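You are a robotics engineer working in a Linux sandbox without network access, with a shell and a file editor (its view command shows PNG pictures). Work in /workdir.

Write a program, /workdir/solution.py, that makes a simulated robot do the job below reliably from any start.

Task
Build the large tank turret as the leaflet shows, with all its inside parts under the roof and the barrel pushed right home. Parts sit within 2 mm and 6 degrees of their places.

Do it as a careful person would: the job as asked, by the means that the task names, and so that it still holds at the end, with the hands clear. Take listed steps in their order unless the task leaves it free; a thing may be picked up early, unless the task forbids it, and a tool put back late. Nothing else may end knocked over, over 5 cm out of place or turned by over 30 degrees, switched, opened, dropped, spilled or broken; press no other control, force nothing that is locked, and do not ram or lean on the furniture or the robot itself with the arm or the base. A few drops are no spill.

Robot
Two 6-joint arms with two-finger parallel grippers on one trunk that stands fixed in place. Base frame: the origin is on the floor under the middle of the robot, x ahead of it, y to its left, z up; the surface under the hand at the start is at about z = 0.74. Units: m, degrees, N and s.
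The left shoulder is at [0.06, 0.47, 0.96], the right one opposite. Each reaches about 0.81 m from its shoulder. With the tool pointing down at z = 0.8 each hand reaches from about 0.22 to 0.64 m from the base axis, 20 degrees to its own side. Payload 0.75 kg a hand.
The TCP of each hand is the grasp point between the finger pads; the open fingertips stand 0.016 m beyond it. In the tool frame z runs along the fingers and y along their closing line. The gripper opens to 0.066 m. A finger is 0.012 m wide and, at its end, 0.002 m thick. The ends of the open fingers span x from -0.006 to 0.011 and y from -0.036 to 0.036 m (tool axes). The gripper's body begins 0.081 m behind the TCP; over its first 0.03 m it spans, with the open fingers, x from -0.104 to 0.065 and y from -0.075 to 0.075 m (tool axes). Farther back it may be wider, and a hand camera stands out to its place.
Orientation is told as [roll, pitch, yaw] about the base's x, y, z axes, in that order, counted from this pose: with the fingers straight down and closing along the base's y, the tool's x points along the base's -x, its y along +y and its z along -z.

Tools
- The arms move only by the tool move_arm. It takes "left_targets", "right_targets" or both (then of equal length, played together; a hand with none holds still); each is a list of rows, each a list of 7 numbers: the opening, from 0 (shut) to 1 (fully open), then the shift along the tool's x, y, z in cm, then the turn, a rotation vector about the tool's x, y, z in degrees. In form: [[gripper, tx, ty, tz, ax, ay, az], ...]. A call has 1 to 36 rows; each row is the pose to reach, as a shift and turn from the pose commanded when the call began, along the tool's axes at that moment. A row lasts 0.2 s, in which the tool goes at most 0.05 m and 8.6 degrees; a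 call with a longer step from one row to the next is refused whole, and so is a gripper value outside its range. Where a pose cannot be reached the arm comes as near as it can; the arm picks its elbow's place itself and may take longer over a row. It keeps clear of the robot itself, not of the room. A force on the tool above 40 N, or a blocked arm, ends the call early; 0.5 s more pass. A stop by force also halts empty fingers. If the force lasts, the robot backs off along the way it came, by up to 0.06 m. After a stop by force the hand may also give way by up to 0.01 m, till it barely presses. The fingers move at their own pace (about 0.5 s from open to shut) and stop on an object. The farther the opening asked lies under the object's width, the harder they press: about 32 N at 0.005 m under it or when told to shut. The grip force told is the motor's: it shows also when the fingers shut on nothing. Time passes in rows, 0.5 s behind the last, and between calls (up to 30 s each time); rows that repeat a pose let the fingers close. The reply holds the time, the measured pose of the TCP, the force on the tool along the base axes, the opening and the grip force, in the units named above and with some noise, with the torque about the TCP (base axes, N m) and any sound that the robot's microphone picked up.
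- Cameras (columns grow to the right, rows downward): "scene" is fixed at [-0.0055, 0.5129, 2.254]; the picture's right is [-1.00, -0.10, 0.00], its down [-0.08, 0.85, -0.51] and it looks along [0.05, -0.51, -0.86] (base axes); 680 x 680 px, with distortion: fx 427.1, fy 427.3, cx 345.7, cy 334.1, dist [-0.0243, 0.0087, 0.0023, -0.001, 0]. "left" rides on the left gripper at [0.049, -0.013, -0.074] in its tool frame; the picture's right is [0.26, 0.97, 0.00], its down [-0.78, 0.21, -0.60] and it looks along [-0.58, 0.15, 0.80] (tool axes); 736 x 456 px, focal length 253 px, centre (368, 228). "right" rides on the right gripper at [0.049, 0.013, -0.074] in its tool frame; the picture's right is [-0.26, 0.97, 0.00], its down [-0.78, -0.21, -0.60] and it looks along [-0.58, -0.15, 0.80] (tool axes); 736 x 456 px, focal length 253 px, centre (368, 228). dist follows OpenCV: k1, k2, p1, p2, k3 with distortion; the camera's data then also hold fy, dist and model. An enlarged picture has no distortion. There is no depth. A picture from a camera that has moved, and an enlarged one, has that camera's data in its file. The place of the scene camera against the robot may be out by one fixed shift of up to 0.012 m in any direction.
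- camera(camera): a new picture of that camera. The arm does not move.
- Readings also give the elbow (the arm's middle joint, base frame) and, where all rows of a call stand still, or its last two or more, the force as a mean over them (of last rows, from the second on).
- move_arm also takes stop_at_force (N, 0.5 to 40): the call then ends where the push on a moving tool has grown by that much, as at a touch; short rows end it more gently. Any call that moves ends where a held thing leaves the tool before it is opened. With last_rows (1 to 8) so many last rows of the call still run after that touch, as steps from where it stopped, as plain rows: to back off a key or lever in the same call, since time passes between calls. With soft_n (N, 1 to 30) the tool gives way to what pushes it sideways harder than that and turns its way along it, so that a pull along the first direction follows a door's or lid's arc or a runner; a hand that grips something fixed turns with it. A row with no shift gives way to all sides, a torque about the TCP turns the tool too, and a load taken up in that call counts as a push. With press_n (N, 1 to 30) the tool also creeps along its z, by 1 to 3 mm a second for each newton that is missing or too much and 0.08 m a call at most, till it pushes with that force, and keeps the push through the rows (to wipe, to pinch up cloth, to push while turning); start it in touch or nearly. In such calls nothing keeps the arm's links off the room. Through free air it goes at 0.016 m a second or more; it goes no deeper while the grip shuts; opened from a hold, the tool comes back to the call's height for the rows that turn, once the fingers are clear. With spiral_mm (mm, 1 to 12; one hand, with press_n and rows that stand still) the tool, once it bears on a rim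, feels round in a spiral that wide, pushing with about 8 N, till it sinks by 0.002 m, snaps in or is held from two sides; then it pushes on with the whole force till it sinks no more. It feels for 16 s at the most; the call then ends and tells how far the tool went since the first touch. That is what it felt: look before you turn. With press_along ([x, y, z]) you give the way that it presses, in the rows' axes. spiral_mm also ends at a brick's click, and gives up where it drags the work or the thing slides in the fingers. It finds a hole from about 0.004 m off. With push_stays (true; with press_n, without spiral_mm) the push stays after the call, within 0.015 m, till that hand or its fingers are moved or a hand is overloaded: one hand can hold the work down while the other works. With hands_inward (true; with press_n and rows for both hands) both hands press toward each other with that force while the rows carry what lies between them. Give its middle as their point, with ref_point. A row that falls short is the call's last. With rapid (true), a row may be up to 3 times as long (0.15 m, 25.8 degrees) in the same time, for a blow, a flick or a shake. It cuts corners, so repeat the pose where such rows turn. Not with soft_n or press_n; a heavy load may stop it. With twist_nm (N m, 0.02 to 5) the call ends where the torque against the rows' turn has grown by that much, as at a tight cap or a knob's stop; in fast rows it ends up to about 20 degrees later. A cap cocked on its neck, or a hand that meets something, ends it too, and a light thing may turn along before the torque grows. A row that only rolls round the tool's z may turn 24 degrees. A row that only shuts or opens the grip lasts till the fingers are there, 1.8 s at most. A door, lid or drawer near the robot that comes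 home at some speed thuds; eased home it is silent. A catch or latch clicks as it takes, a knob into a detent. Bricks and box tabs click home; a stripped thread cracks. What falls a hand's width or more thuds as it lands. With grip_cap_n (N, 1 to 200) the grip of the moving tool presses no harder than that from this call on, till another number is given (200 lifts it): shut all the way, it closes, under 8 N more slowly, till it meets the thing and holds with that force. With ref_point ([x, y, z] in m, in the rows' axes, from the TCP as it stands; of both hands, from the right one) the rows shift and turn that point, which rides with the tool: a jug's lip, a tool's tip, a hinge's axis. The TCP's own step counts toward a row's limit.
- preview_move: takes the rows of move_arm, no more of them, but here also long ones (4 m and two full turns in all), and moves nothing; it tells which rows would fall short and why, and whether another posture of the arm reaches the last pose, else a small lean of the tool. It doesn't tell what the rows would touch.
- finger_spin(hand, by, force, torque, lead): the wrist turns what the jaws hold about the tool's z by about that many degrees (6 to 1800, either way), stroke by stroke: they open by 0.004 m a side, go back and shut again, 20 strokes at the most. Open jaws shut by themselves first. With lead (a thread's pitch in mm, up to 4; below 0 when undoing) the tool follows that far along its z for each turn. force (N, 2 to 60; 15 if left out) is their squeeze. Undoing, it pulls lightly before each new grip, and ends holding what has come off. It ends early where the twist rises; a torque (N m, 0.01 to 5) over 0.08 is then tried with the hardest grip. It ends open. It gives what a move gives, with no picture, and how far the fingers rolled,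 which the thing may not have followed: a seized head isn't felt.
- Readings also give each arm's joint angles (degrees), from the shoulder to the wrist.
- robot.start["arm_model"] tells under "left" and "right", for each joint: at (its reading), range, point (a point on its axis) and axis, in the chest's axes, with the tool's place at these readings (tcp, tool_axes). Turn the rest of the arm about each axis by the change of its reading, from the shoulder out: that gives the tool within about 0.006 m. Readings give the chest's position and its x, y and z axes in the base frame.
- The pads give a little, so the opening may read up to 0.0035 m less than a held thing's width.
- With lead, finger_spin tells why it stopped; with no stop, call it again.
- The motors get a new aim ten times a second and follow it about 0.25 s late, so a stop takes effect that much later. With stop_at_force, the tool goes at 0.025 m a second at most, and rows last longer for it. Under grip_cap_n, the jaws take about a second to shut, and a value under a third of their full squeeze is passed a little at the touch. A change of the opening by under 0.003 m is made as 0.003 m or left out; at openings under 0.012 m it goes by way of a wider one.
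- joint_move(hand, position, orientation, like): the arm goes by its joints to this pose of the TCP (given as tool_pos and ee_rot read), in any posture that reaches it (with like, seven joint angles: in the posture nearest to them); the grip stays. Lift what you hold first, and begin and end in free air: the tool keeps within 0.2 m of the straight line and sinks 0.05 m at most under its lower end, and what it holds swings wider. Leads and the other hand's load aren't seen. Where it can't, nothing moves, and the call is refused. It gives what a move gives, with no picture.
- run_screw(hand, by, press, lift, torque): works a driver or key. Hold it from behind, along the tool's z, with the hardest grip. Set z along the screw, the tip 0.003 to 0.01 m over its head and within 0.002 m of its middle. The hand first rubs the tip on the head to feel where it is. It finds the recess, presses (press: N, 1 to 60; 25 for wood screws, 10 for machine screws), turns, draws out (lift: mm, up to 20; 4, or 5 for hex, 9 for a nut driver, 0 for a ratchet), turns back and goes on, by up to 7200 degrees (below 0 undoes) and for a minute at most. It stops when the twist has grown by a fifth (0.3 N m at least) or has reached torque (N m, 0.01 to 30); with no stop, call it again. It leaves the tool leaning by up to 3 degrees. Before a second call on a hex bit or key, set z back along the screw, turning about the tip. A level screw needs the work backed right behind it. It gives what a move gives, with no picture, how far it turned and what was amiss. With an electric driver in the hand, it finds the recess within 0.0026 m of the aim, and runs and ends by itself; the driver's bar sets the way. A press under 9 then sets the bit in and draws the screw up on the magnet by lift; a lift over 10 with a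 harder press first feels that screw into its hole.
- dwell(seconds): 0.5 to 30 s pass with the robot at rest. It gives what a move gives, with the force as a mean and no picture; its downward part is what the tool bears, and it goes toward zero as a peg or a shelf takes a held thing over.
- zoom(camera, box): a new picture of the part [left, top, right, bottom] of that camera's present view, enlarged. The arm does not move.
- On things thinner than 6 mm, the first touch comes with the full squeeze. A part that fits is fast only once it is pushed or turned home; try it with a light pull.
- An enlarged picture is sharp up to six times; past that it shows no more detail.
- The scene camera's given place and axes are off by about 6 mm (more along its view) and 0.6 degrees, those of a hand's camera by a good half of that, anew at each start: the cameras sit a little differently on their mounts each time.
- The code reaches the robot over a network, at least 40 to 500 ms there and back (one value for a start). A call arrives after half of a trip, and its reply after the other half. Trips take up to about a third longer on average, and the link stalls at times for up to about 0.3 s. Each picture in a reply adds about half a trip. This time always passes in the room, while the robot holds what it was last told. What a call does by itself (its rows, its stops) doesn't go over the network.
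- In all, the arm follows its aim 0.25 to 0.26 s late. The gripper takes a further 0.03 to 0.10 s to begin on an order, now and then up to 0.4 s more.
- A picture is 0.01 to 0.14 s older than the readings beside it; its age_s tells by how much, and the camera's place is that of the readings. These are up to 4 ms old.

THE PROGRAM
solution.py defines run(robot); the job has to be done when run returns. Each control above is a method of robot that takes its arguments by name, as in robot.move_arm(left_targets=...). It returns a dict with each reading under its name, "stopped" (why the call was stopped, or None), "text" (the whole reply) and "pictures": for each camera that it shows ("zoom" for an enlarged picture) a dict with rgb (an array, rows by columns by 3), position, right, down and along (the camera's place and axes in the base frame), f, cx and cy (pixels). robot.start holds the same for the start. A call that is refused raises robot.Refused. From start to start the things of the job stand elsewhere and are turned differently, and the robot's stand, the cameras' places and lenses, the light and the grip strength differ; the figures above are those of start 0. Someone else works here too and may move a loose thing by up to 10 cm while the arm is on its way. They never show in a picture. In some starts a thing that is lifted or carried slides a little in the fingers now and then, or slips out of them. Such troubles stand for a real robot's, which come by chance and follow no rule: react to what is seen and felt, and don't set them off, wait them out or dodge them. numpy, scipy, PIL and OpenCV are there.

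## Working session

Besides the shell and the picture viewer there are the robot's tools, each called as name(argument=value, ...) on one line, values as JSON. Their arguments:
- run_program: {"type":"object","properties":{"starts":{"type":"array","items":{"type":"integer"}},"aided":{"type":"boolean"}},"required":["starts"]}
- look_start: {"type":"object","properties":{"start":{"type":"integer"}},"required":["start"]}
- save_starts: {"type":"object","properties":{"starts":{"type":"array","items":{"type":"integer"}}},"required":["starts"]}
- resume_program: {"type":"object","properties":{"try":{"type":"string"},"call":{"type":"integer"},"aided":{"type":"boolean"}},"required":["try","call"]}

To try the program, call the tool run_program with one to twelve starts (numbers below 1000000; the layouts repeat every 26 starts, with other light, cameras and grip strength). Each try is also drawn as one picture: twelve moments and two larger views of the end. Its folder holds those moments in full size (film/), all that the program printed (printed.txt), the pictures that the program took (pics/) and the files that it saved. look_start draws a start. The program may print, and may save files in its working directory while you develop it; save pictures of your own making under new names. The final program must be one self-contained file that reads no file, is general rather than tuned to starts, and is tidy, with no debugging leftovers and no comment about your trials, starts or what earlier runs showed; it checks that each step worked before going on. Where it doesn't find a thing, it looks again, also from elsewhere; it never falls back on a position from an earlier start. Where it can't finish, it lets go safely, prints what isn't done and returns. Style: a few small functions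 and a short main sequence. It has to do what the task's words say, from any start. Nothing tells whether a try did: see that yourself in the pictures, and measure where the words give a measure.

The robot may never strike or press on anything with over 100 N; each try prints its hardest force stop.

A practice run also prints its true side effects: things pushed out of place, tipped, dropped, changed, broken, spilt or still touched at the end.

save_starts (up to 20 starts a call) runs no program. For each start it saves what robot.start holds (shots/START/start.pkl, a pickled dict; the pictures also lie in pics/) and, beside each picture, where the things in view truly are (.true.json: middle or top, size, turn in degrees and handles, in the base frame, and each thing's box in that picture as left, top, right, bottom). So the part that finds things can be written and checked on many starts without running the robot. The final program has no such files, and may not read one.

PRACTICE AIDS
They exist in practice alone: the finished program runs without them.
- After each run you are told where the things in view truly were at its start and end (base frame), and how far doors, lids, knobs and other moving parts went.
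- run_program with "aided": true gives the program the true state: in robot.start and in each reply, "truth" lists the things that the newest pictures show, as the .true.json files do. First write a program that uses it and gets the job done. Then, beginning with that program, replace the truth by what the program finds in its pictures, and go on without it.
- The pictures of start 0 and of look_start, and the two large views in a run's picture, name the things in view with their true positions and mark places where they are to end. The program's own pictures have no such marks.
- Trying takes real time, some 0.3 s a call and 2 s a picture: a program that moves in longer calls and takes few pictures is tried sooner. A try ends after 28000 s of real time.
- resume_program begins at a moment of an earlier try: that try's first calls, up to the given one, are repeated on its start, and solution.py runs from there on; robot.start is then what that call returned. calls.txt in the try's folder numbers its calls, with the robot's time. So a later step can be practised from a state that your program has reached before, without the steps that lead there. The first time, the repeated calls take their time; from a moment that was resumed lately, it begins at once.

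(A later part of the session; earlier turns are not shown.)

```bash
cd /workdir; cat src/c_vision.py src/d_arm.py
```

```text
# ---------------------------------------------------------------- seeing

BOARD_BLUE = np.array([68, 100, 137])
# For each paint: redness, blueness and brightness (as in Picture.colours), and how far each may be off.
PAINTS = np.array([[-.18, -.85, 4.35, .17, .3, .65], [.8, -.62, 4.1, .2, .25, .7], [.66, -2, 4.4, .36, .75, .7],
                   [1.5, -.4, 4.4, .55, .3, .6], [0, 0, 3.55, .27, .35, .5], [0, -.08, 4.2, .23, .3, .65],
                   [.06, -.25, 4.85, .18, .26, .65], [0, -.1, 4.7, .4, .5, .9], [.44, -.8, 4.9, .12, .2, .45],
                   [-.82, .7, 4.6, .2, .2, .5], [0, 0, 0, 99, 99, 99]], 'f4')


def likeness(colours, paints):
    table = PAINTS[paints]
    return 1 / (1 + (((colours - table[..., :3]) / table[..., 3:]) ** 2).sum(-1) ** 2 / 6)


def weights(paints):
    """Edges with the same paint on both sides are often faint, and count less."""
    return np.where(paints[0] == paints[1], .25, 1)


def sample(image, uv):
    flat = (uv - .5).astype('f4').reshape(-1, uv.shape[-2], 2)
    found = cv2.remap(image, flat, None, cv2.INTER_LINEAR, borderMode=cv2.BORDER_REPLICATE)
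    return found.reshape(uv.shape[:-1] + image.shape[2:])


class Picture:
    """A picture of a hand's camera, with the readings of that arm."""

    def __init__(self, arm, data):
        self.arm, self.rgb, self.opening = arm, data['rgb'], arm.opening
        self.focus, self.centre = data['f'], np.array([data['cx'], data['cy']])
        self.readings = arm.inverse(arm.reading)
        self.locate()

    def locate(self):
        """Works out where the camera was, and which pixels the fingers leave clear."""
        self.tool = self.arm.forward(self.readings + self.arm.offsets)
        self.camera = self.tool @ self.arm.mount
        self.view, self.blurred = inv(self.camera), {}
        self.clear = np.ones(self.rgb.shape[:2], 'u1')
        corners = fingers(self.opening).corners
        for side in (1, -1):
            finger = np.vstack([corners[corners[:, 1] * side > 0], [-20, side * (self.opening / 2 + 40), -60]])
            self.cover(apply(self.tool, finger), .5, self.clear)
        self.clear[[0, 1, -2, -1]] = self.clear[:, [0, 1, -2, -1]] = 0

    def relative_to(self, T):
        """This picture with its camera placed in the frame of a pose."""
        picture = copy.copy(self)
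        picture.camera, picture.view = inv(T) @ self.camera, self.view @ T
        return picture

    def cover(self, points, margin, image, value=0):
        """Paints over the convex hull of some points, and a margin round it."""
        hull = cv2.convexHull(self.project(points).astype('i4'))
        cv2.fillConvexPoly(image, hull, value)
        cv2.polylines(image, [hull], True, value, min(int(2 * margin * self.scale(points.mean(0))) + 1, 99))

    def project(self, points):
        seen = apply(self.view, points)
        return seen[..., :2] / np.maximum(seen[..., 2:], 3) * self.focus + self.centre

    def scale(self, point):
        """Pixels to the millimetre at a point."""
        return self.focus / max(apply(self.view, point)[2], 3)

    def rays(self, uv):
        return np.c_[(uv - self.centre) / self.focus, np.ones(len(uv))]

    def colours(self, blur):
        """Redness, blueness and brightness on log scales."""
        blur = 2 ** round(np.log2(max(blur, 1)))
        if blur not in self.blurred:
            logs = np.log(cv2.GaussianBlur(self.rgb * self.arm.balance.astype('f4'), (0, 0), .8 * blur) + 10)
            self.blurred[blur] = logs @ np.array([[2.5, 0, 0], [-2.5, -2.5, 1], [0, 2.5, 0]], 'f4')
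        return self.blurred[blur]

    def contour(self, mesh, T, count, others=()):
        """Points on the visible edges of a mesh: their places, normals in the picture, paints on both sides, spacing."""
        faces, edges = apply(self.view @ T, mesh.faces), apply(T, mesh.edges)
        a, b = (((mesh.normals @ (self.view @ T)[:3, :3].T) * faces[:, 0]).sum(1) < 0)[mesh.sides.T]
        edges = edges[(a != b) | (a & mesh.marked)]
        ends = np.cumsum(norm(edges[:, 1] - edges[:, 0], axis=1))
        along = (np.arange(count) + .5) * ends[-1] / count
        index = np.searchsorted(ends, along)
        tangents = unit(edges[index, 1] - edges[index, 0])
        points = edges[index, 1] - tangents * (ends[index] - along)[:, None]
        uv, depth = self.project(points), apply(self.view, points)[:, 2]
        run = self.project(points + .1 * tangents) - uv
        normals = unit(run) @ [[0, 1], [-1, 0]]
        keep = (sample(self.clear, uv) > 0) & (depth > 10) & (norm(run, axis=1) * depth > .04 * self.focus)
        points, uv, normals, depth = points[keep], uv[keep], normals[keep], depth[keep]
        faces = np.concatenate([faces] + [apply(self.view @ P, other.faces) for other, P in others])
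        paints = np.concatenate([mesh.paints] + [other.paints for other, _ in others] + [[ANY]])
        reach, hit = first_hit(faces, self.rays(np.r_[uv + .1 * normals, uv - .1 * normals]))
        keep = reach.reshape(2, -1).max(0) > depth - .7
        return points[keep], normals[keep], paints[hit].reshape(2, -1)[:, keep], ends[-1] / count

    def drift(self, mesh, A, B, near):
        """How far (mm) a mesh's outline, near its origin, lies apart in this picture between two poses."""
        points, normals, _, _ = self.contour(mesh, A, 600)
        moves = ((self.project(apply(B @ inv(A), points)) - self.project(points)) * normals).sum(1)
        moves = moves[norm(points - A[:3, 3], axis=1) < near] / self.scale(A[:3, 3])
        return np.quantile(np.abs(moves), .9) if len(moves) else np.inf

    def edginess(self, uv, normals, paints, width):
        """Contrast across edges supposed at these pixels, and how well the colours on both sides suit them."""
        image = self.colours(width / 1.5)
        a, b = sample(image, uv + width * normals), sample(image, uv - width * normals)
        return norm(a - b, axis=-1), (.15 + .85 * likeness(a, paints[0])) * (.15 + .85 * likeness(b, paints[1]))

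    def edges_near(self, points, normals, paints, reach):
        """Offsets (mm) and strengths of the edges within reach of contour points, along their normals."""
        scale = self.focus / apply(self.view, points)[:, 2]
        steps = np.linspace(-reach, reach, 25)[:, None]
        uv = self.project(points) + (steps * scale)[..., None] * normals
        contrast, suits = self.edginess(uv, normals, paints, max(1.5, reach * np.median(scale) / 6))
        a, b, c = contrast[:-2], contrast[1:-1], contrast[2:]
        offsets = steps[1:-1] + reach / 24 * np.clip((a - c) / np.minimum(a - 2 * b + c, -1e-6), -1, 1)
        peaks = (b >= a) & (b > c) & (sample(self.clear, uv[1:-1]) > 0)
        return offsets, peaks * b ** 2 / (b ** 2 + .03) * suits[1:-1]


def fit(mesh, T, pictures, freedom, reaches=(5, 2.5, 1.5), others=(), count=500):
    """Moves a mesh onto the edges in pictures, within its freedom (degrees about and mm along the base axes).

    Returns the pose and the share of the visible contour that was found there."""
    pivot, start, x, score = shift(*apply(T, mesh.middle)), T, np.zeros(6), 0
    for reach in reaches:
        found = []
        for picture in pictures:
            points, normals, paints, spacing = picture.contour(mesh, T, count, others)
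            if len(points) > 8:
                seen = apply(picture.view, points)
                push = np.c_[normals, -(normals * seen[:, :2]).sum(1) / seen[:, 2]] @ picture.view[:3, :3]
                J = np.c_[np.radians(np.cross(points - apply(T, mesh.middle), push)), push]
                grain = np.maximum(1, 2.5 * seen[:, 2] / picture.focus)
                offsets, strengths = picture.edges_near(points, normals, paints, reach)
                lengths = weights(paints) * spacing / grain ** 2
                found.append((J, offsets.T + (J @ x)[:, None], strengths.T, lengths))
        if not found:
            return T, 0
        J, offsets, strengths, lengths = map(np.concatenate, zip(*found))
        for spread in np.geomspace(reach / 2, reach / 5, 8):
            pulls = strengths * np.exp(-.5 * ((offsets - (J @ x)[:, None]) / spread) ** 2)
            pulls *= (lengths / (pulls.sum(1) + .1))[:, None]
            x = np.linalg.solve(J.T * pulls.sum(1) @ J + np.diag(1 / np.square(freedom)), J.T @ (pulls * offsets).sum(1))
        T = pivot @ motion(x) @ inv(pivot) @ start
        score = np.average((strengths * np.exp(-((offsets - (J @ x)[:, None]) / .8) ** 2)).max(1), weights=lengths)
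    return T, score


def slide(mesh, T, picture, shifts, width, others=(), count=150):
    """The best of some shifts of a pose, judged by edges of the given coarseness (mm), and its score."""
    points, normals, paints, _ = picture.contour(mesh, T, count, others)
    if len(points) < 8:
        return T, 0
    uv = picture.project(points + shifts[:, None])
    contrast, suits = picture.edginess(uv, normals, paints, max(1.5, width * picture.scale(points.mean(0))))
    scores = np.average(contrast / (contrast + .4) * suits, 1, weights(paints))
    return shift(*shifts[scores.argmax()]) @ T, scores.max()


def turned_to_slots(T, picture):
    """The cupola's pose, turned so that its six vision slots lie on the dark marks round its wall, if they show."""
    a = np.radians(np.arange(0, 360, 2))
    rings = apply(T, np.array([np.c_[23 * np.cos(a), 23 * np.sin(a), 0 * a + z] for z in (6, 10, 14)]))
    low, middle, high = sample(picture.colours(1)[..., 2] * picture.clear, picture.project(rings))
    facing = (unit(picture.camera[:3, 3] - rings[1]) * unit(rings[1] - apply(T, 10 * Z))).sum(1)
    wave = (np.clip(np.minimum(low, high) - middle, 0, 1) * np.maximum(facing - .1, 0) * np.exp(6j * a)).sum()
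    return T @ turn(Z, np.degrees(np.angle(wave)) / 6) if abs(wave) > .08 else T


def lattice(reach, step, axes=(X, Y)):
    steps = np.arange(-(reach // step), reach // step + 1) * step
    return np.array(list(itertools.product(steps, repeat=len(axes)))) @ np.array(axes)


def find_mount(arm, pictures):
    """Sets where the camera sits on the hand, from the outline of the fingers."""
    tips = fingers(arm.opening, FINGER[-2:])
    tips.marked[:] = False
    tips.sides[(tips.edges[..., 2] < 0).all(1)] = 0
    picture = copy.copy(pictures[0])
    picture.rgb = np.maximum(np.sort([p.rgb for p in pictures], 0)[-2], (48 / arm.balance).astype('f4'))  # hides their hollows
    picture.blurred = {}
    picture.clear = np.ones_like(picture.clear)
    T = picture.tool
    for reach, step in ((15, 1.5), (4, .8)):
        T, _ = slide(tips, T, picture, lattice(reach, step, (X, Y, Z)), step / 1.5)
    T, score = fit(tips, T, [picture], [.1, .1, .1, 9, 9, 9])
    if score < .3:
        raise Trouble(f'the {arm.side} camera does not show the fingers')
    arm.mount = inv(T) @ picture.camera
    return score


def blue_of(picture):
    colours = picture.colours(1)
    return ((colours[..., 1] - colours[..., 0] > .75) & (colours[..., 0] < -.3) & (colours[..., 2] > 3.7)) * picture.clear


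def board_marks(picture):
    """Rays to points of the board's outline and to points of its printed grid."""
    blue, colours = cv2.morphologyEx(blue_of(picture), cv2.MORPH_OPEN, np.ones((3, 3))), picture.colours(1)
    warmth = colours[..., 0] - colours[..., 1]
    wood = ((warmth > .7) & (colours[..., 0] > .2) & (colours[..., 2] > 4.3)).astype('u1')
    rim = (np.abs(warmth + .15) < .55) * cv2.dilate(blue, np.ones((5, 5))) * cv2.dilate(wood, np.ones((5, 5))) * picture.clear
    grey = colours[..., 2] + colours[..., 0] / 5
    ridge = (grey - cv2.GaussianBlur(grey, (0, 0), 2.5)) * cv2.erode(blue, np.ones((9, 9)))
    lines = ridge > max(np.quantile(ridge, 1 - .06 * blue.mean()), .005)
    return [picture.rays(np.argwhere(mask)[::step, ::-1] + .5) for mask, step in ((rim, 3), (lines, 4))]


def on_plane(camera, rays, height=0):
    rays = rays @ camera[:3, :3].T
    return camera[:2, 3] + rays[:, :2] * (camera[2, 3] - height) / np.maximum(-rays[:, 2:], .05)


def calibrate(arms, pictures):
    """Finds each camera's mount and colour cast, the errors of the joint readings, and the pose of the board."""
    for arm in arms:
        own = [p for p in pictures if p.arm is arm]
        arm.balance = BOARD_BLUE / np.median(np.concatenate([p.rgb[blue_of(p) > 0] for p in own]), 0)
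        find_mount(arm, own)
    for picture in pictures:
        picture.locate()
    marks = [board_marks(p) for p in pictures]
    ground = lattice(700, 10).reshape(141, 141, 3) + [400, 0, BOARD_TOP]
    votes = sum(sample((2. * blue_of(p) - 1) * p.clear, p.project(ground)) * (unit(p.camera[:3, 3] - ground)[..., 2] > .5) for p in pictures)
    guess = shift(*ground.reshape(-1, 3)[cv2.blur(np.sign(votes), tuple(BOARD_HALF[::-1] // 5 + 1)).argmax()])
    doubt = np.r_[np.tile([3] * 6 + [.4] * 3 + [.4] * 3, 2), 10, 50, 50, .5]

    def unpack(x):
        return guess @ motion([0, 0, *x[24:]]), {arm: (y[:6], motion(y[6:]) @ arm.mount) for arm, y in zip(arms, x[:24].reshape(2, 12))}

    def misses(x, spread, grid):
        board, errors = unpack(x)
        out = [x / doubt]
        for picture, (rim, lines) in zip(pictures, marks):
            offsets, mount = errors[picture.arm]
            camera = inv(board) @ picture.arm.forward(picture.readings + offsets) @ mount
            miss = (np.abs(on_plane(camera, rim)) - BOARD_HALF).max(1)
            if grid:
                off = (on_plane(camera, lines) + GRID / 2) % GRID - GRID / 2
                miss = np.r_[miss[::4], off[np.arange(len(off)), np.abs(off).argmin(1)]]
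            out.append(.5 * miss / np.hypot(miss, spread))
        return np.concatenate(out)

    x = np.zeros(len(doubt))
    for stage in ((30, False), (10, False), (3, False), (3, True), (1.2, True)):
        x = least_squares(misses, x, x_scale=doubt, args=stage, max_nfev=12, ftol=1e-4).x
    board, errors = unpack(x)
    for arm in arms:
        arm.offsets, arm.mount = errors[arm]
        arm.read(arm.reply)
    for picture in pictures:
        picture.locate()
    return board


# ---------------------------------------------------------------- the arms

JOINT_LOW, JOINT_HIGH = np.array([-165, -95, 22, -140, 15, -168]), np.array([165, 67, 165, 140, 122, 168])
UPPER_ARM, FOREARM, WRIST = np.array([60, 0, 300]), 300, 200
SAG, PACE = np.array([0, -1.15, -.55, 0, 0, 0]), np.array([3, 3, 4, 6, 6, 8])
FRICTION, JERK = np.array([.24, .75, .38, .2, .17, .27]), np.array([.1, .09, .15, .13, .15, .15])


def between(A, B, share):
    """The pose that lies this share of the straight way from A to B."""
    step = inv(A) @ B
    return A @ motion(share * np.r_[rotation_vector(step), step[:3, 3]])


def gap(A, B, lever=100):
    """How far two poses are apart, a turn being counted at the end of a lever."""
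    step = inv(A) @ B
    return norm(step[:3, 3]) + lever * np.radians(norm(rotation_vector(step)))


class Arm:
    """One arm, moved so as to make up for the sag and the friction of its joints."""

    def __init__(self, robot, side):
        self.robot, self.side, self.sign = robot, side, 1 if side == 'left' else -1
        self.shoulder = np.array([60, 470 * self.sign, 960])
        self.offsets, self.sag, self.play = np.zeros(6), SAG.copy(), np.ones(6)
        self.grip, self.balance = FULL_OPEN, np.ones(3)
        self.load = self.held = None  # the part in the hand, and its pose in the tool frame
        self.read(robot.start)
        self.command = self.reading
        self.mount = inv(self.reading) @ camera_pose(robot.start['pictures'][side])

    def forward(self, q):
        elbow = shift(*self.shoulder) @ turn(Z, q[0]) @ turn(Y, q[1]) @ shift(*UPPER_ARM) @ turn(Y, q[2])
        return elbow @ shift(z=FOREARM) @ pose(Rotation.from_euler('ZYZ', q[3:], degrees=True).as_matrix()) @ shift(z=WRIST)

    def inverse(self, T):
        """Joint angles for one pose or a stack of poses; beyond its reach the arm is stretched."""
        w = T[..., :3, 3] - WRIST * T[..., :3, 2] - self.shoulder
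        upper, crank = norm(UPPER_ARM), np.arctan2(UPPER_ARM[0], UPPER_ARM[2])
        bend = np.arccos(np.clip(((w * w).sum(-1) - upper ** 2 - FOREARM ** 2) / (2 * upper * FOREARM), -1, 1))
        lift = np.arctan2(norm(w[..., :2], axis=-1), w[..., 2]) - np.arctan2(FOREARM * np.sin(bend), upper + FOREARM * np.cos(bend))
        swing = np.arctan2(w[..., 1], w[..., 0])
        R = np.swapaxes(Rotation.from_euler('ZY', np.stack([swing, lift + bend], -1)).as_matrix(), -1, -2) @ T[..., :3, :3]
        wrist = np.arctan2(R[..., 1, 2], R[..., 0, 2]), np.arccos(np.clip(R[..., 2, 2], -1, 1)), np.arctan2(R[..., 2, 1], -R[..., 2, 0])
        return np.degrees(np.stack([swing, lift - crank, bend + crank, *wrist], -1))

    def spare(self, T):
        """Degrees that the tightest joint has left at these poses."""
        q = self.inverse(T) - self.offsets
        return np.minimum(q - JOINT_LOW, JOINT_HIGH - q).min(-1)

    def call(self, control, **arguments):
        try:
            return getattr(self.robot, control)(**arguments)
        except self.robot.Refused as refusal:
            raise Trouble(f'{control} was refused: {refusal}') from refusal

    def read(self, reply):
        angles, place = reply[self.side + '_ee_rot'], reply[self.side + '_tool_pos']
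        self.reading = pose(Rotation.from_euler('xyz', angles, degrees=True).as_matrix(), 1000 * np.array(place)) @ DOWN
        self.joints = self.inverse(self.reading) + self.offsets
        self.tool = self.forward(self.joints)
        self.opening = 1000 * reply[self.side + '_opening']
        self.reply = reply

    def send(self, joint_rows):
        """Commands true joint angles, row by row, in steps that the robot takes."""
        poses = [self.command]
        for q in joint_rows:
            A, B = poses[-1], self.forward(q - self.offsets + self.sag * self.strain(q))
            n = int(max(norm(B[:3, 3] - A[:3, 3]) / 48, norm(rotation_vector(inv(A) @ B)) / 8.3)) + 1
            poses += [between(A, B, k / n) for k in range(1, n + 1)]
        for k in range(1, len(poses), 36):
            steps = inv(self.command) @ np.array(poses[k:k + 36])
            rows = [[self.grip / FULL_OPEN, *S[:3, 3] / 10, *rotation_vector(S)] for S in steps]
            self.read(self.call('move_arm', **{self.side + '_targets': np.array(rows).tolist()}))
            self.command = self.command @ steps[-1]
            if self.reply['stopped'] or 'out of reach' in self.reply['text']:
                self.command = self.reading
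                raise Trouble(f"the {self.side} arm was stopped: {self.reply['stopped'] or 'out of reach'}")

    def strain(self, q):
        """How the shoulder's load, and with it its sag and friction, grows with the reach."""
        return np.array([1, norm(self.forward(q)[:2, 3] - self.shoulder[:2]) / 480, 1, 1, 1, 1])

    def follow(self, path, learn=True):
        """Goes through joint angles, leading each joint against its friction, and ends with no pull on them."""
        path = np.array(path)
        ways = np.clip(np.diff(np.vstack([self.joints, path]), axis=0) / .01, -1, 1)
        rows = [q + self.strain(q) * FRICTION * self.play * way for q, way in zip(path, ways)]
        self.send(rows + rows[-1:] * 2 + [path[-1]])
        if learn:
            miss = np.clip(path[-1] - self.joints, -1, 1) * np.abs(ways[-1])
            self.sag = np.clip(self.sag + miss * [.1, .4, .3, .1, .15, .1], SAG - .6, SAG + .6)
            self.play = np.clip(self.play + .06 * miss * ways[-1] / FRICTION, .5, 1.6)

    def glide(self, T, step=10, learn=True):
        """Goes straight to a pose, by that many millimetres a row."""
        n = int(gap(self.tool, T) / step) + 1
        self.follow(self.inverse(np.array([between(self.tool, T, k / n) for k in range(1, n + 1)])), learn)

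    def settle(self, T, within, point=np.zeros(3), loose=Z):
        """Nudges the tool to a pose, as judged at a point that it carries and less strictly along one direction.

        Joints stick and jerk, so only those move that do more good than harm."""
        def miss(q):
            P = self.forward(q)
            off = apply(P, point) - apply(T, point)
            return np.r_[.6 * rotation_vector(P @ inv(T)), off - .5 * (off @ loose) * loose]

        for attempt in range(12):
            now = miss(self.joints)
            note('nudge', miss=norm(now))
            if norm(now) < within * 1.05 ** attempt or (attempt > 2 and norm(now) > 3):
                break
            J = np.array([miss(self.joints + .1 * e) - now for e in np.eye(6)]).T / .1
            options = []
            for moving in list(itertools.product((0, 1), repeat=6))[1:]:
                step = np.linalg.lstsq(J * moving, -now, rcond=None)[0]
                options.append((norm(now + J @ step) ** 2 + norm(J * moving * JERK) ** 2, step))
            step = min(options, key=lambda option: option[0])[1]
            self.follow(np.linspace(self.joints, self.joints + step, int(np.abs(step).max() / .3) + 3)[1:])

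    def wiggle(self, T, twist):
        """Presses lightly toward a pose while the wrist circles and twists."""
        q, a = self.inverse(T), np.radians(np.arange(12) * 75)
        lead = self.strain(q) * FRICTION * [0, 1, .5, 0, 0, 0]
        circles = np.c_[np.zeros((12, 3)), .65 * np.cos(a) / max(np.sin(np.radians(q[4])), .5), .65 * np.sin(a), twist * np.sin(1.4 * a)]
        self.send([*(q + lead + circles), q + lead, q])

    def work_in(self, T, twist=None):
        """Goes down to a pose, wiggling where the tool is held back if a twist is given; returns how far it stays short."""
        def short():
            return self.tool[2, 3] - T[2, 3]

        stalls = 0
        while short() > .3 and stalls < 2:
            was = short()
            self.glide(shift(z=max(was - 4, -1.5)) @ T, 3, learn=False)
            note('push', lag=short(), off=(T - self.tool)[:3, 3], force=self.reply[self.side + '_wrist_force'])
            if twist and short() > max(was - 2.5, 1):
                self.wiggle(shift(z=short() - 2) @ T, twist)
                note('wiggle', lag=short(), off=(T - self.tool)[:3, 3])
            stalls = stalls + 1 if short() > was - .8 else 0
        return short()

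    def travel(self, T, lifts=lambda way: np.zeros(len(way))):
        """Goes to a pose by the joints, with each pose on the way lifted by as much as `lifts` asks for."""
        a, b = self.joints, self.inverse(T)
        way = np.array([self.forward(q) for q in np.linspace(a, b, int((np.abs(b - a) / PACE).max()) + 2)])
        lifts = maximum_filter1d(np.maximum(lifts(way), 0), 3)
        way[:, 2, 3] += lifts
        path = np.clip(self.inverse(way), JOINT_LOW + self.offsets, JOINT_HIGH + self.offsets)
        if lifts[0] > 3:
            self.glide(self.forward(path[0]), learn=False)
        self.follow(path[1:])
        if lifts[-1] > 0:
            self.glide(T)

    def jump(self, T):
        """Goes to a pose high above the table, which makes the commanded pose known."""
        angles = Rotation.from_matrix((T @ DOWN)[:3, :3]).as_euler('xyz', degrees=True)
        q = self.inverse(T) * [-self.sign, 1, 1, -self.sign, 1, -self.sign]
        self.read(self.call('joint_move', hand=self.side, position=(T[:3, 3] / 1000).tolist(), orientation=angles.tolist(),
                            like=np.insert(q, 2, 0).tolist()))
        self.command = T

    def look(self, point=None, size=0):
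        """A picture, enlarged round a point if one is given."""
        if point is None:
            return Picture(self, self.call('camera', camera=self.side)['pictures'][self.side])
        data = self.robot.start['pictures'][self.side]
        seen, whole = apply(inv(self.tool @ self.mount), point), np.array(data['rgb'].shape[1::-1])
        half = whole / 2 * np.clip(2 * size * data['f'] / seen[2] / whole[1], 1 / 6, 1)
        middle = np.clip(seen[:2] / seen[2] * data['f'] + [data['cx'], data['cy']], half, whole - half)
        window = np.r_[middle - half, middle + half].round().astype(int).tolist()
        return Picture(self, self.call('zoom', camera=self.side, box=window)['pictures']['zoom'])

    def viewpoint(self, point, distance, headings, leans):
        """The first pose in easy reach, of those with these headings and leans, that shows a point clear of the fingers."""
        aim = apply(self.mount, distance * unit(np.array([0, -.45, 1])))
        poses = np.array([shift(*point) @ hand(0, 0, 0, a, b) @ shift(*-aim) for a in headings for b in leans])
        return poses[np.argmax(np.minimum(self.spare(poses), 8))]

        if min(opening, self.grip, self.opening + 2) < FULL_OPEN:
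            self.grip = float(np.clip(opening, 0, FULL_OPEN))
            self.send([self.joints] * 4)


def camera_pose(data):
    return pose(Rotation.from_matrix(np.array([data['right'], data['down'], data['along']]).T).as_matrix(), 1000 * np.array(data['position']))


def hand(x, y, z, heading=0, lean=0, roll=0):
    """The tool pointing down, turned to a heading, its tip leaning ahead and to the left."""
    return shift(x, y, z) @ turn(Z, heading) @ turn(Y, -lean) @ turn(X, roll) @ DOWN
```

```bash
cd /workdir; cat src/e_scene.py src/e_scene2.py
```

```text
# ---------------------------------------------------------------- finding the parts

CELL = 2
PLAN = lattice(600, CELL).reshape(601, 601, 3)[160:450]  # points of the board's plane, in the board's frame
# How far a fit may move a thing: degrees about the base axes, and millimetres along them.
RESTING, LEANING, STANDING = [.4, .4, 30, 30, 30, .4], [10, 10, 30, 30, 30, 4], [.3, .3, 2, 3, 3, .7]
HELD, SLID, SEATED = [.2, .2, .3, .3, .3, .2], [9, 9, 9, 4, 4, 4], [3, 3, 3, 1, 1, 1]


def stamp(mesh, T, size):
    """The outline of a mesh from above, as a square picture round its middle."""
    image = np.zeros((2 * size + 1,) * 2, 'u1')
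    corners = apply(T, mesh.corners) - apply(T, mesh.middle)
    return cv2.fillConvexPoly(image, cv2.convexHull(np.round(corners[:, 1::-1] / CELL + size).astype('i4')), 1)


class Chart:
    """The heights of some placed meshes and of the table under them, by the square millimetre."""

    def __init__(self, table, things):
        self.heights = {0: np.full((900, 1500), table, 'f4')}
        faces = np.concatenate([apply(T, mesh.faces) for mesh, T in things])
        for face in faces[np.argsort(faces[..., 2].max(1))]:
            cv2.fillConvexPoly(self.heights[0], np.stack(self.cells(face)[::-1], 1), face[:, 2].max())

    @staticmethod
    def cells(points):
        return np.clip(points[..., 0] + .5, 0, 899).astype('i4'), np.clip(points[..., 1] + 750.5, 0, 1499).astype('i4')

    def under(self, points, margin=0):
        """The greatest height within a margin of each point; with a margin below zero, the least."""
        if margin not in self.heights:
            disc = cv2.getStructuringElement(cv2.MORPH_ELLIPSE, (2 * abs(margin) + 1,) * 2)
            self.heights[margin] = (cv2.dilate if margin > 0 else cv2.erode)(self.heights[0], disc)
        return self.heights[margin][self.cells(points)]

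    def lift(self, points, margin=0):
        """How far a body of points has to rise to stand on what is under it."""
        return (self.under(points, margin) - points[..., 2]).max(-1)


class Scene:
    """The board and what is known of the parts that are not yet built in."""

    def __init__(self, board, parts):
        self.board, self.parts = board, list(parts)
        self.ground = Chart(board[2, 3] + TABLE - BOARD_TOP, [(BOARD, board)])

    def chart(self, *without, more=()):
        things = [(part.mesh, part.pose) for part in self.known() if part not in without]
        return Chart(self.board[2, 3] + TABLE - BOARD_TOP, [(BOARD, self.board), (LEAFLET, self.board), (TRUNK, np.eye(4)), *things, *more])

    def grounded(self, part, T):
        """The pose raised or lowered till the part touches the board or the table."""
        margin = -8 if part is self.parts[0] else -2  # the shell stands close between the cradle's blocks
        return shift(z=self.ground.lift(apply(T, part.points), margin)) @ T

    def lying(self, part, spot, attitude):
        return self.grounded(part, shift(*spot[:2]) @ attitude @ shift(*-part.mesh.middle))

    def slope(self, spot, reach):
        """The axis about which a thing would tip off the board's edge here, or None if the edge is out of reach."""
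        place = apply(inv(self.board), spot)[:2]
        beyond = np.abs(place) - BOARD_HALF
        if abs(beyond.max()) < reach:
            return np.cross(Z, self.board[:3, beyond.argmax()] * np.sign(place[beyond.argmax()]))

    def likeliest(self, part, pictures, tried):
        """The spot and heading at which a part's colours and outline stand out best."""
        points = apply(self.board, PLAN + [0, 0, 12])
        shown, weight = 0, 1e-3
        for picture in pictures:
            colours, uv = picture.colours(1), picture.project(points)
            maps = np.dstack([np.max([likeness(colours, paint) for paint in paints], 0) for paints in (part.colours, [WOOD, BLUE])])
            for x0, x1, y0, y1, z in FITTINGS:
                picture.cover(box(x0, x1, y0, y1, 0, z, WOOD, self.board)[0].reshape(-1, 3), 0, maps, (0, 1))
            for other in self.known():
                picture.cover(apply(other.pose, other.mesh.corners), 3, maps, (0, 1))
            steep = (sample(picture.clear, uv) * unit(picture.camera[:3, 3] - points)[..., 2] ** 6)[..., None]
            shown, weight = shown + steep * sample(maps, uv), weight + steep
        own, ground = np.moveaxis(shown / weight, 2, 0).astype('f4')
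        size, peaks = int(part.mesh.radius / CELL) + 8, []
        own *= cv2.morphologyEx(ground, cv2.MORPH_CLOSE, np.ones((size + 20,) * 2))  # leaves out mats, leaflet and floor
        allowed = self.chart(*self.parts).under(points) < points[..., 2] + 170
        for spot in tried:
            allowed &= norm(points - spot, axis=-1) > 20
        for heading in np.arange(0, 180, 500 / part.mesh.radius):
            inner = stamp(part.mesh, turn(Z, heading) @ part.rests[0], size)
            outer = cv2.dilate(inner, np.ones((13, 13))) - cv2.dilate(inner, np.ones((5, 5)))
            scores = cv2.filter2D(own, -1, inner / inner.sum() - outer / outer.sum()) * allowed
            peaks.append((scores.max(), heading, scores.argmax()))
        _, heading, cell = max(peaks)
        return points.reshape(-1, 3)[cell], heading

    def known(self):
        return [part for part in self.parts if part.pose is not None]

    def on_turret(self, part, T):
        turret = self.parts[0]
        return part is not turret and turret.pose is not None and Chart(0, [(turret.mesh, turret.pose)]).under(apply(T, part.points), -2).max() > 0

    def refit(self, part, T, pictures):
        """Fits a loose part to pictures, standing as it can on the board, on the table or on the edge between them."""
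        others = [(p.mesh, p.pose) for p in self.near(T, part)]

        def fitted(P, freedom):
            for reaches in ((5, 2.5), (2.5, 1.5)):
                P, score = fit(part.mesh, self.grounded(part, P), pictures, freedom, reaches, others, 300)
            return P, score

        flat = fitted(part.laid_flat(T), RESTING)
        if self.on_turret(part, T):
            return best([flat, fit(part.mesh, T, pictures, SLID, others=others)])
        if np.ptp(self.ground.under(apply(T, part.points), -2)) == 0 and flat[1] > .4:
            return flat
        leaning = fitted(T, LEANING)
        return leaning if leaning[1] > 1.1 * flat[1] else flat

    def near(self, T, part):
        middle = apply(T, part.mesh.middle)
        return [p for p in self.known() if p is not part
                and norm(apply(p.pose, p.mesh.middle) - middle) < p.mesh.radius + part.mesh.radius + 20]

    def identify(self, part, pictures, spot, heading):
        """The pose near a spot in which a part fits the pictures best, and its score. The first picture is the close one."""
        axis, found = self.slope(spot, part.mesh.radius), []
        large = part.mesh.radius > LARGE
        tips = [np.eye(4)] + ([] if axis is None or large else [turn(axis, 15), turn(axis, 30)])
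        for rest, tip in itertools.product(part.rests, tips):
            headings = np.arange(0, 360 / (part.turns if abs(rest[2, 2]) > .999 else 1), min(15, 240 / part.mesh.radius))
            for a in heading + np.r_[-6:7:2, 174:187:2] if large else headings:
                T = self.lying(part, spot, tip @ turn(Z, a) @ rest)
                found.append(slide(part.mesh, T, pictures[0], lattice(16 + part.mesh.radius / 8, 2), 1.5))
        fits = [self.refit(part, T, pictures) for T, _ in sorted(found, key=lambda pair: -pair[1])[:8]]
        return best((T, score * (1 if T[2, :3] @ part.rests[0][2, :3] > .75 else .85)) for T, score in fits)  # upright is likelier


# ---------------------------------------------------------------- planning

MOVE_COST, SLACK, ROBOT_FRONT = 4, 5, 250
SPOTS = lattice(380, 10)[np.abs(lattice(380, 10)[:, 0] + 15) < 115]  # where things may be set down, in the board's frame


def awkwardness(arm, part, poses, chart):
    """What each grip costs an arm at each of some poses of a part; infinite where it cannot be had."""
    tools = (poses[:, None] @ part.grips).reshape(-1, 4, 4)
    costs, usable = np.full(len(tools), np.inf), np.flatnonzero(tools[:, 2, 2] < -.55)
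    if len(usable):
        spare = np.minimum(arm.spare(tools[usable]), arm.spare(shift(z=50) @ tools[usable]))
        usable, spare = usable[spare > 3], spare[spare > 3]
        grip = usable % len(part.grips)
        points = apply_each(tools[usable].astype('f4'), hand_points(part.widths + SLACK).astype('f4')[grip])
        costs[usable] = part.costs[grip] + 5 * (1 + tools[usable, 2, 2]) + 12 / spare
        for margin, penalty in ((0, np.inf), (2, 1.5), (5, .5)):
            costs[usable] += np.where(chart.lift(points, margin) > -margin / 2 - .5, penalty, 0)
    return costs.reshape(len(poses), len(part.grips))


def stopovers(scene, arms, part, chart):
    """Poses in which a part could lie free on the board: near each arm, and between them."""
    spots, poses = apply(scene.board, SPOTS), []
    far = np.array([norm(spots[:, :2] - arm.shoulder[:2], axis=1) for arm in arms])
    for rest in part.rests[:2]:
        for heading in np.arange(0, 360 / (part.turns if rest[2, 2] > .999 else 1), 22.5):
            T = turn(Z, heading) @ rest @ shift(*-part.mesh.middle)
            T = shift(z=-apply(T, part.points)[:, 2].min()) @ T
            points = spots[:, None] + apply(T, part.points)
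            free = (chart.under(points, 6) < spots[0, 2] + 1).all(1) & (chart.lift(points) > -1)
            free &= (chart.under(points, -8) > spots[0, 2] - 1).mean(1) > (.7 if part.mesh is ROOF else .9)
            crowded = sum(35 * (chart.under(points, margin).max(1) > spots[0, 2] + 11) for margin in (14, 28))
            for distance in (*np.abs(far - 440), far.max(0)) if free.any() else ():
                poses.append(shift(*spots[np.where(free, distance + crowded, np.inf).argmin()]) @ T)
    return np.array(poses).reshape(-1, 4, 4)


def first_move(start, stops, goals):
    """Of the cheapest way to a goal, the first grip and the index of the pose to go to among stops and goals.

    Each argument holds the costs of all grips, a row for each pose."""
    costs = np.r_[stops, 1.5 * goals]
    to_go = np.r_[np.full(len(stops), np.inf), np.zeros(len(goals))]
    for _ in range(3):
        to_go = np.minimum(to_go, ((to_go[:, None] + costs).min(0) + costs).min(1) + MOVE_COST)
    totals = start + to_go[:, None] + costs
    index, grip = np.unravel_index(totals.argmin(), totals.shape)
    return grip, index, totals.min()


def plan(scene, arms, part, goals, fitters, reserved=()):
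    """The arm, the grip and the pose for a part's next move, and whether that pose is one of the goals.

    With no goals, any upright pose clear of what is reserved will do."""
    chart = scene.chart(part)

    def costs(poses, able=arms):
        return np.hstack([awkwardness(arm, part, poses, chart) + (0 if arm in able else np.inf) for arm in arms])

    stops = stopovers(scene, arms, part, scene.chart(part, more=reserved))
    if goals is None:
        goals = stops[np.abs(stops[:, 2, :3] @ part.rests[0][2, :3]) > .99]
    start, ends = costs(part.pose[None]), costs(goals, fitters)
    if (start + ends).min() < MOVE_COST:
        stops = stops[:1]
    grip, index, total = first_move(start, costs(stops), ends)
    note('plan', part=part.name, total=total)
    if not np.isfinite(total):
        raise Trouble(f'there is no way to take the {part.name}')
    return arms[grip // len(part.grips)], grip % len(part.grips), np.r_[stops, goals][index], index >= len(stops)


def in_the_way(scene, arms, site):
    """The loose parts that lie where the turret is to stand, or so near it that they would be hard to take."""
    def cost(part, *more):
        chart = scene.chart(part, scene.parts[0], more=more)
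        return min(awkwardness(arm, part, part.pose[None], chart).min() for arm in arms)

    taken = Chart(0, [(SITE, site)])
    return [part for part in scene.known()[1:]
            if taken.under(apply(part.pose, part.points)).max() > 0 or cost(part, (SITE, site)) > cost(part) + 2]


def can_clear(scene, arms, part, site):
    try:
        return plan(scene, arms, part, None, arms, [(SITE, site)])
    except Trouble:
        return False


def choose_site(scene, arms):
    """A pose for the shell where the left hand reaches all of it from above and the right hand can push the barrel in."""
    sites = np.array([scene.board @ shift(*spot) @ turn(Z, heading) for spot in SPOTS[SPOTS[:, 0] > -110] for heading in range(-130, -59, 10)])
    costs = sum(np.maximum(norm(apply_each(sites, np.array([[x, 0, 0]]))[:, 0, :2] - arm.shoulder[:2], axis=1) - easy, 0) ** 2 / 400
                for arm, x, easy in ((arms[0], 115, 480), (arms[0], 0, 460), (arms[1], 170, 590)))
    costs[sites[:, 0, 3] + 370 * sites[:, 0, 0] < ROBOT_FRONT] = np.inf
    sites, costs = sites[np.argsort(costs)[:3000]], np.sort(costs)[:3000]
    turret = SHELL.joined(Mesh(rod(9, 0, 255, GREEN)), BORE).points(10)
    costs[scene.ground.lift(apply_each(sites, turret), 4) > .5] = np.inf
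    covers = {part: Chart(0, [(part.mesh, part.pose)]).under(apply_each(sites, SITE.points(10) * [1, 1, 0]), 5).max(1) > 0
              for part in scene.known()[1:]}
    costs += sum(covered * (8 if part.mesh is ROOF else 3) for part, covered in covers.items())
    for _ in range(12):
        site = sites[costs.argmin()]
        stuck = [part for part in in_the_way(scene, arms, site) if not can_clear(scene, arms, part, site)]
        if not stuck:
            break
        costs += 6 * covers[stuck[0]] + 30 * (norm(sites[:, :2, 3] - site[:2, 3], axis=1) < 25)
    note('site', cost=costs.min())
    return site
```

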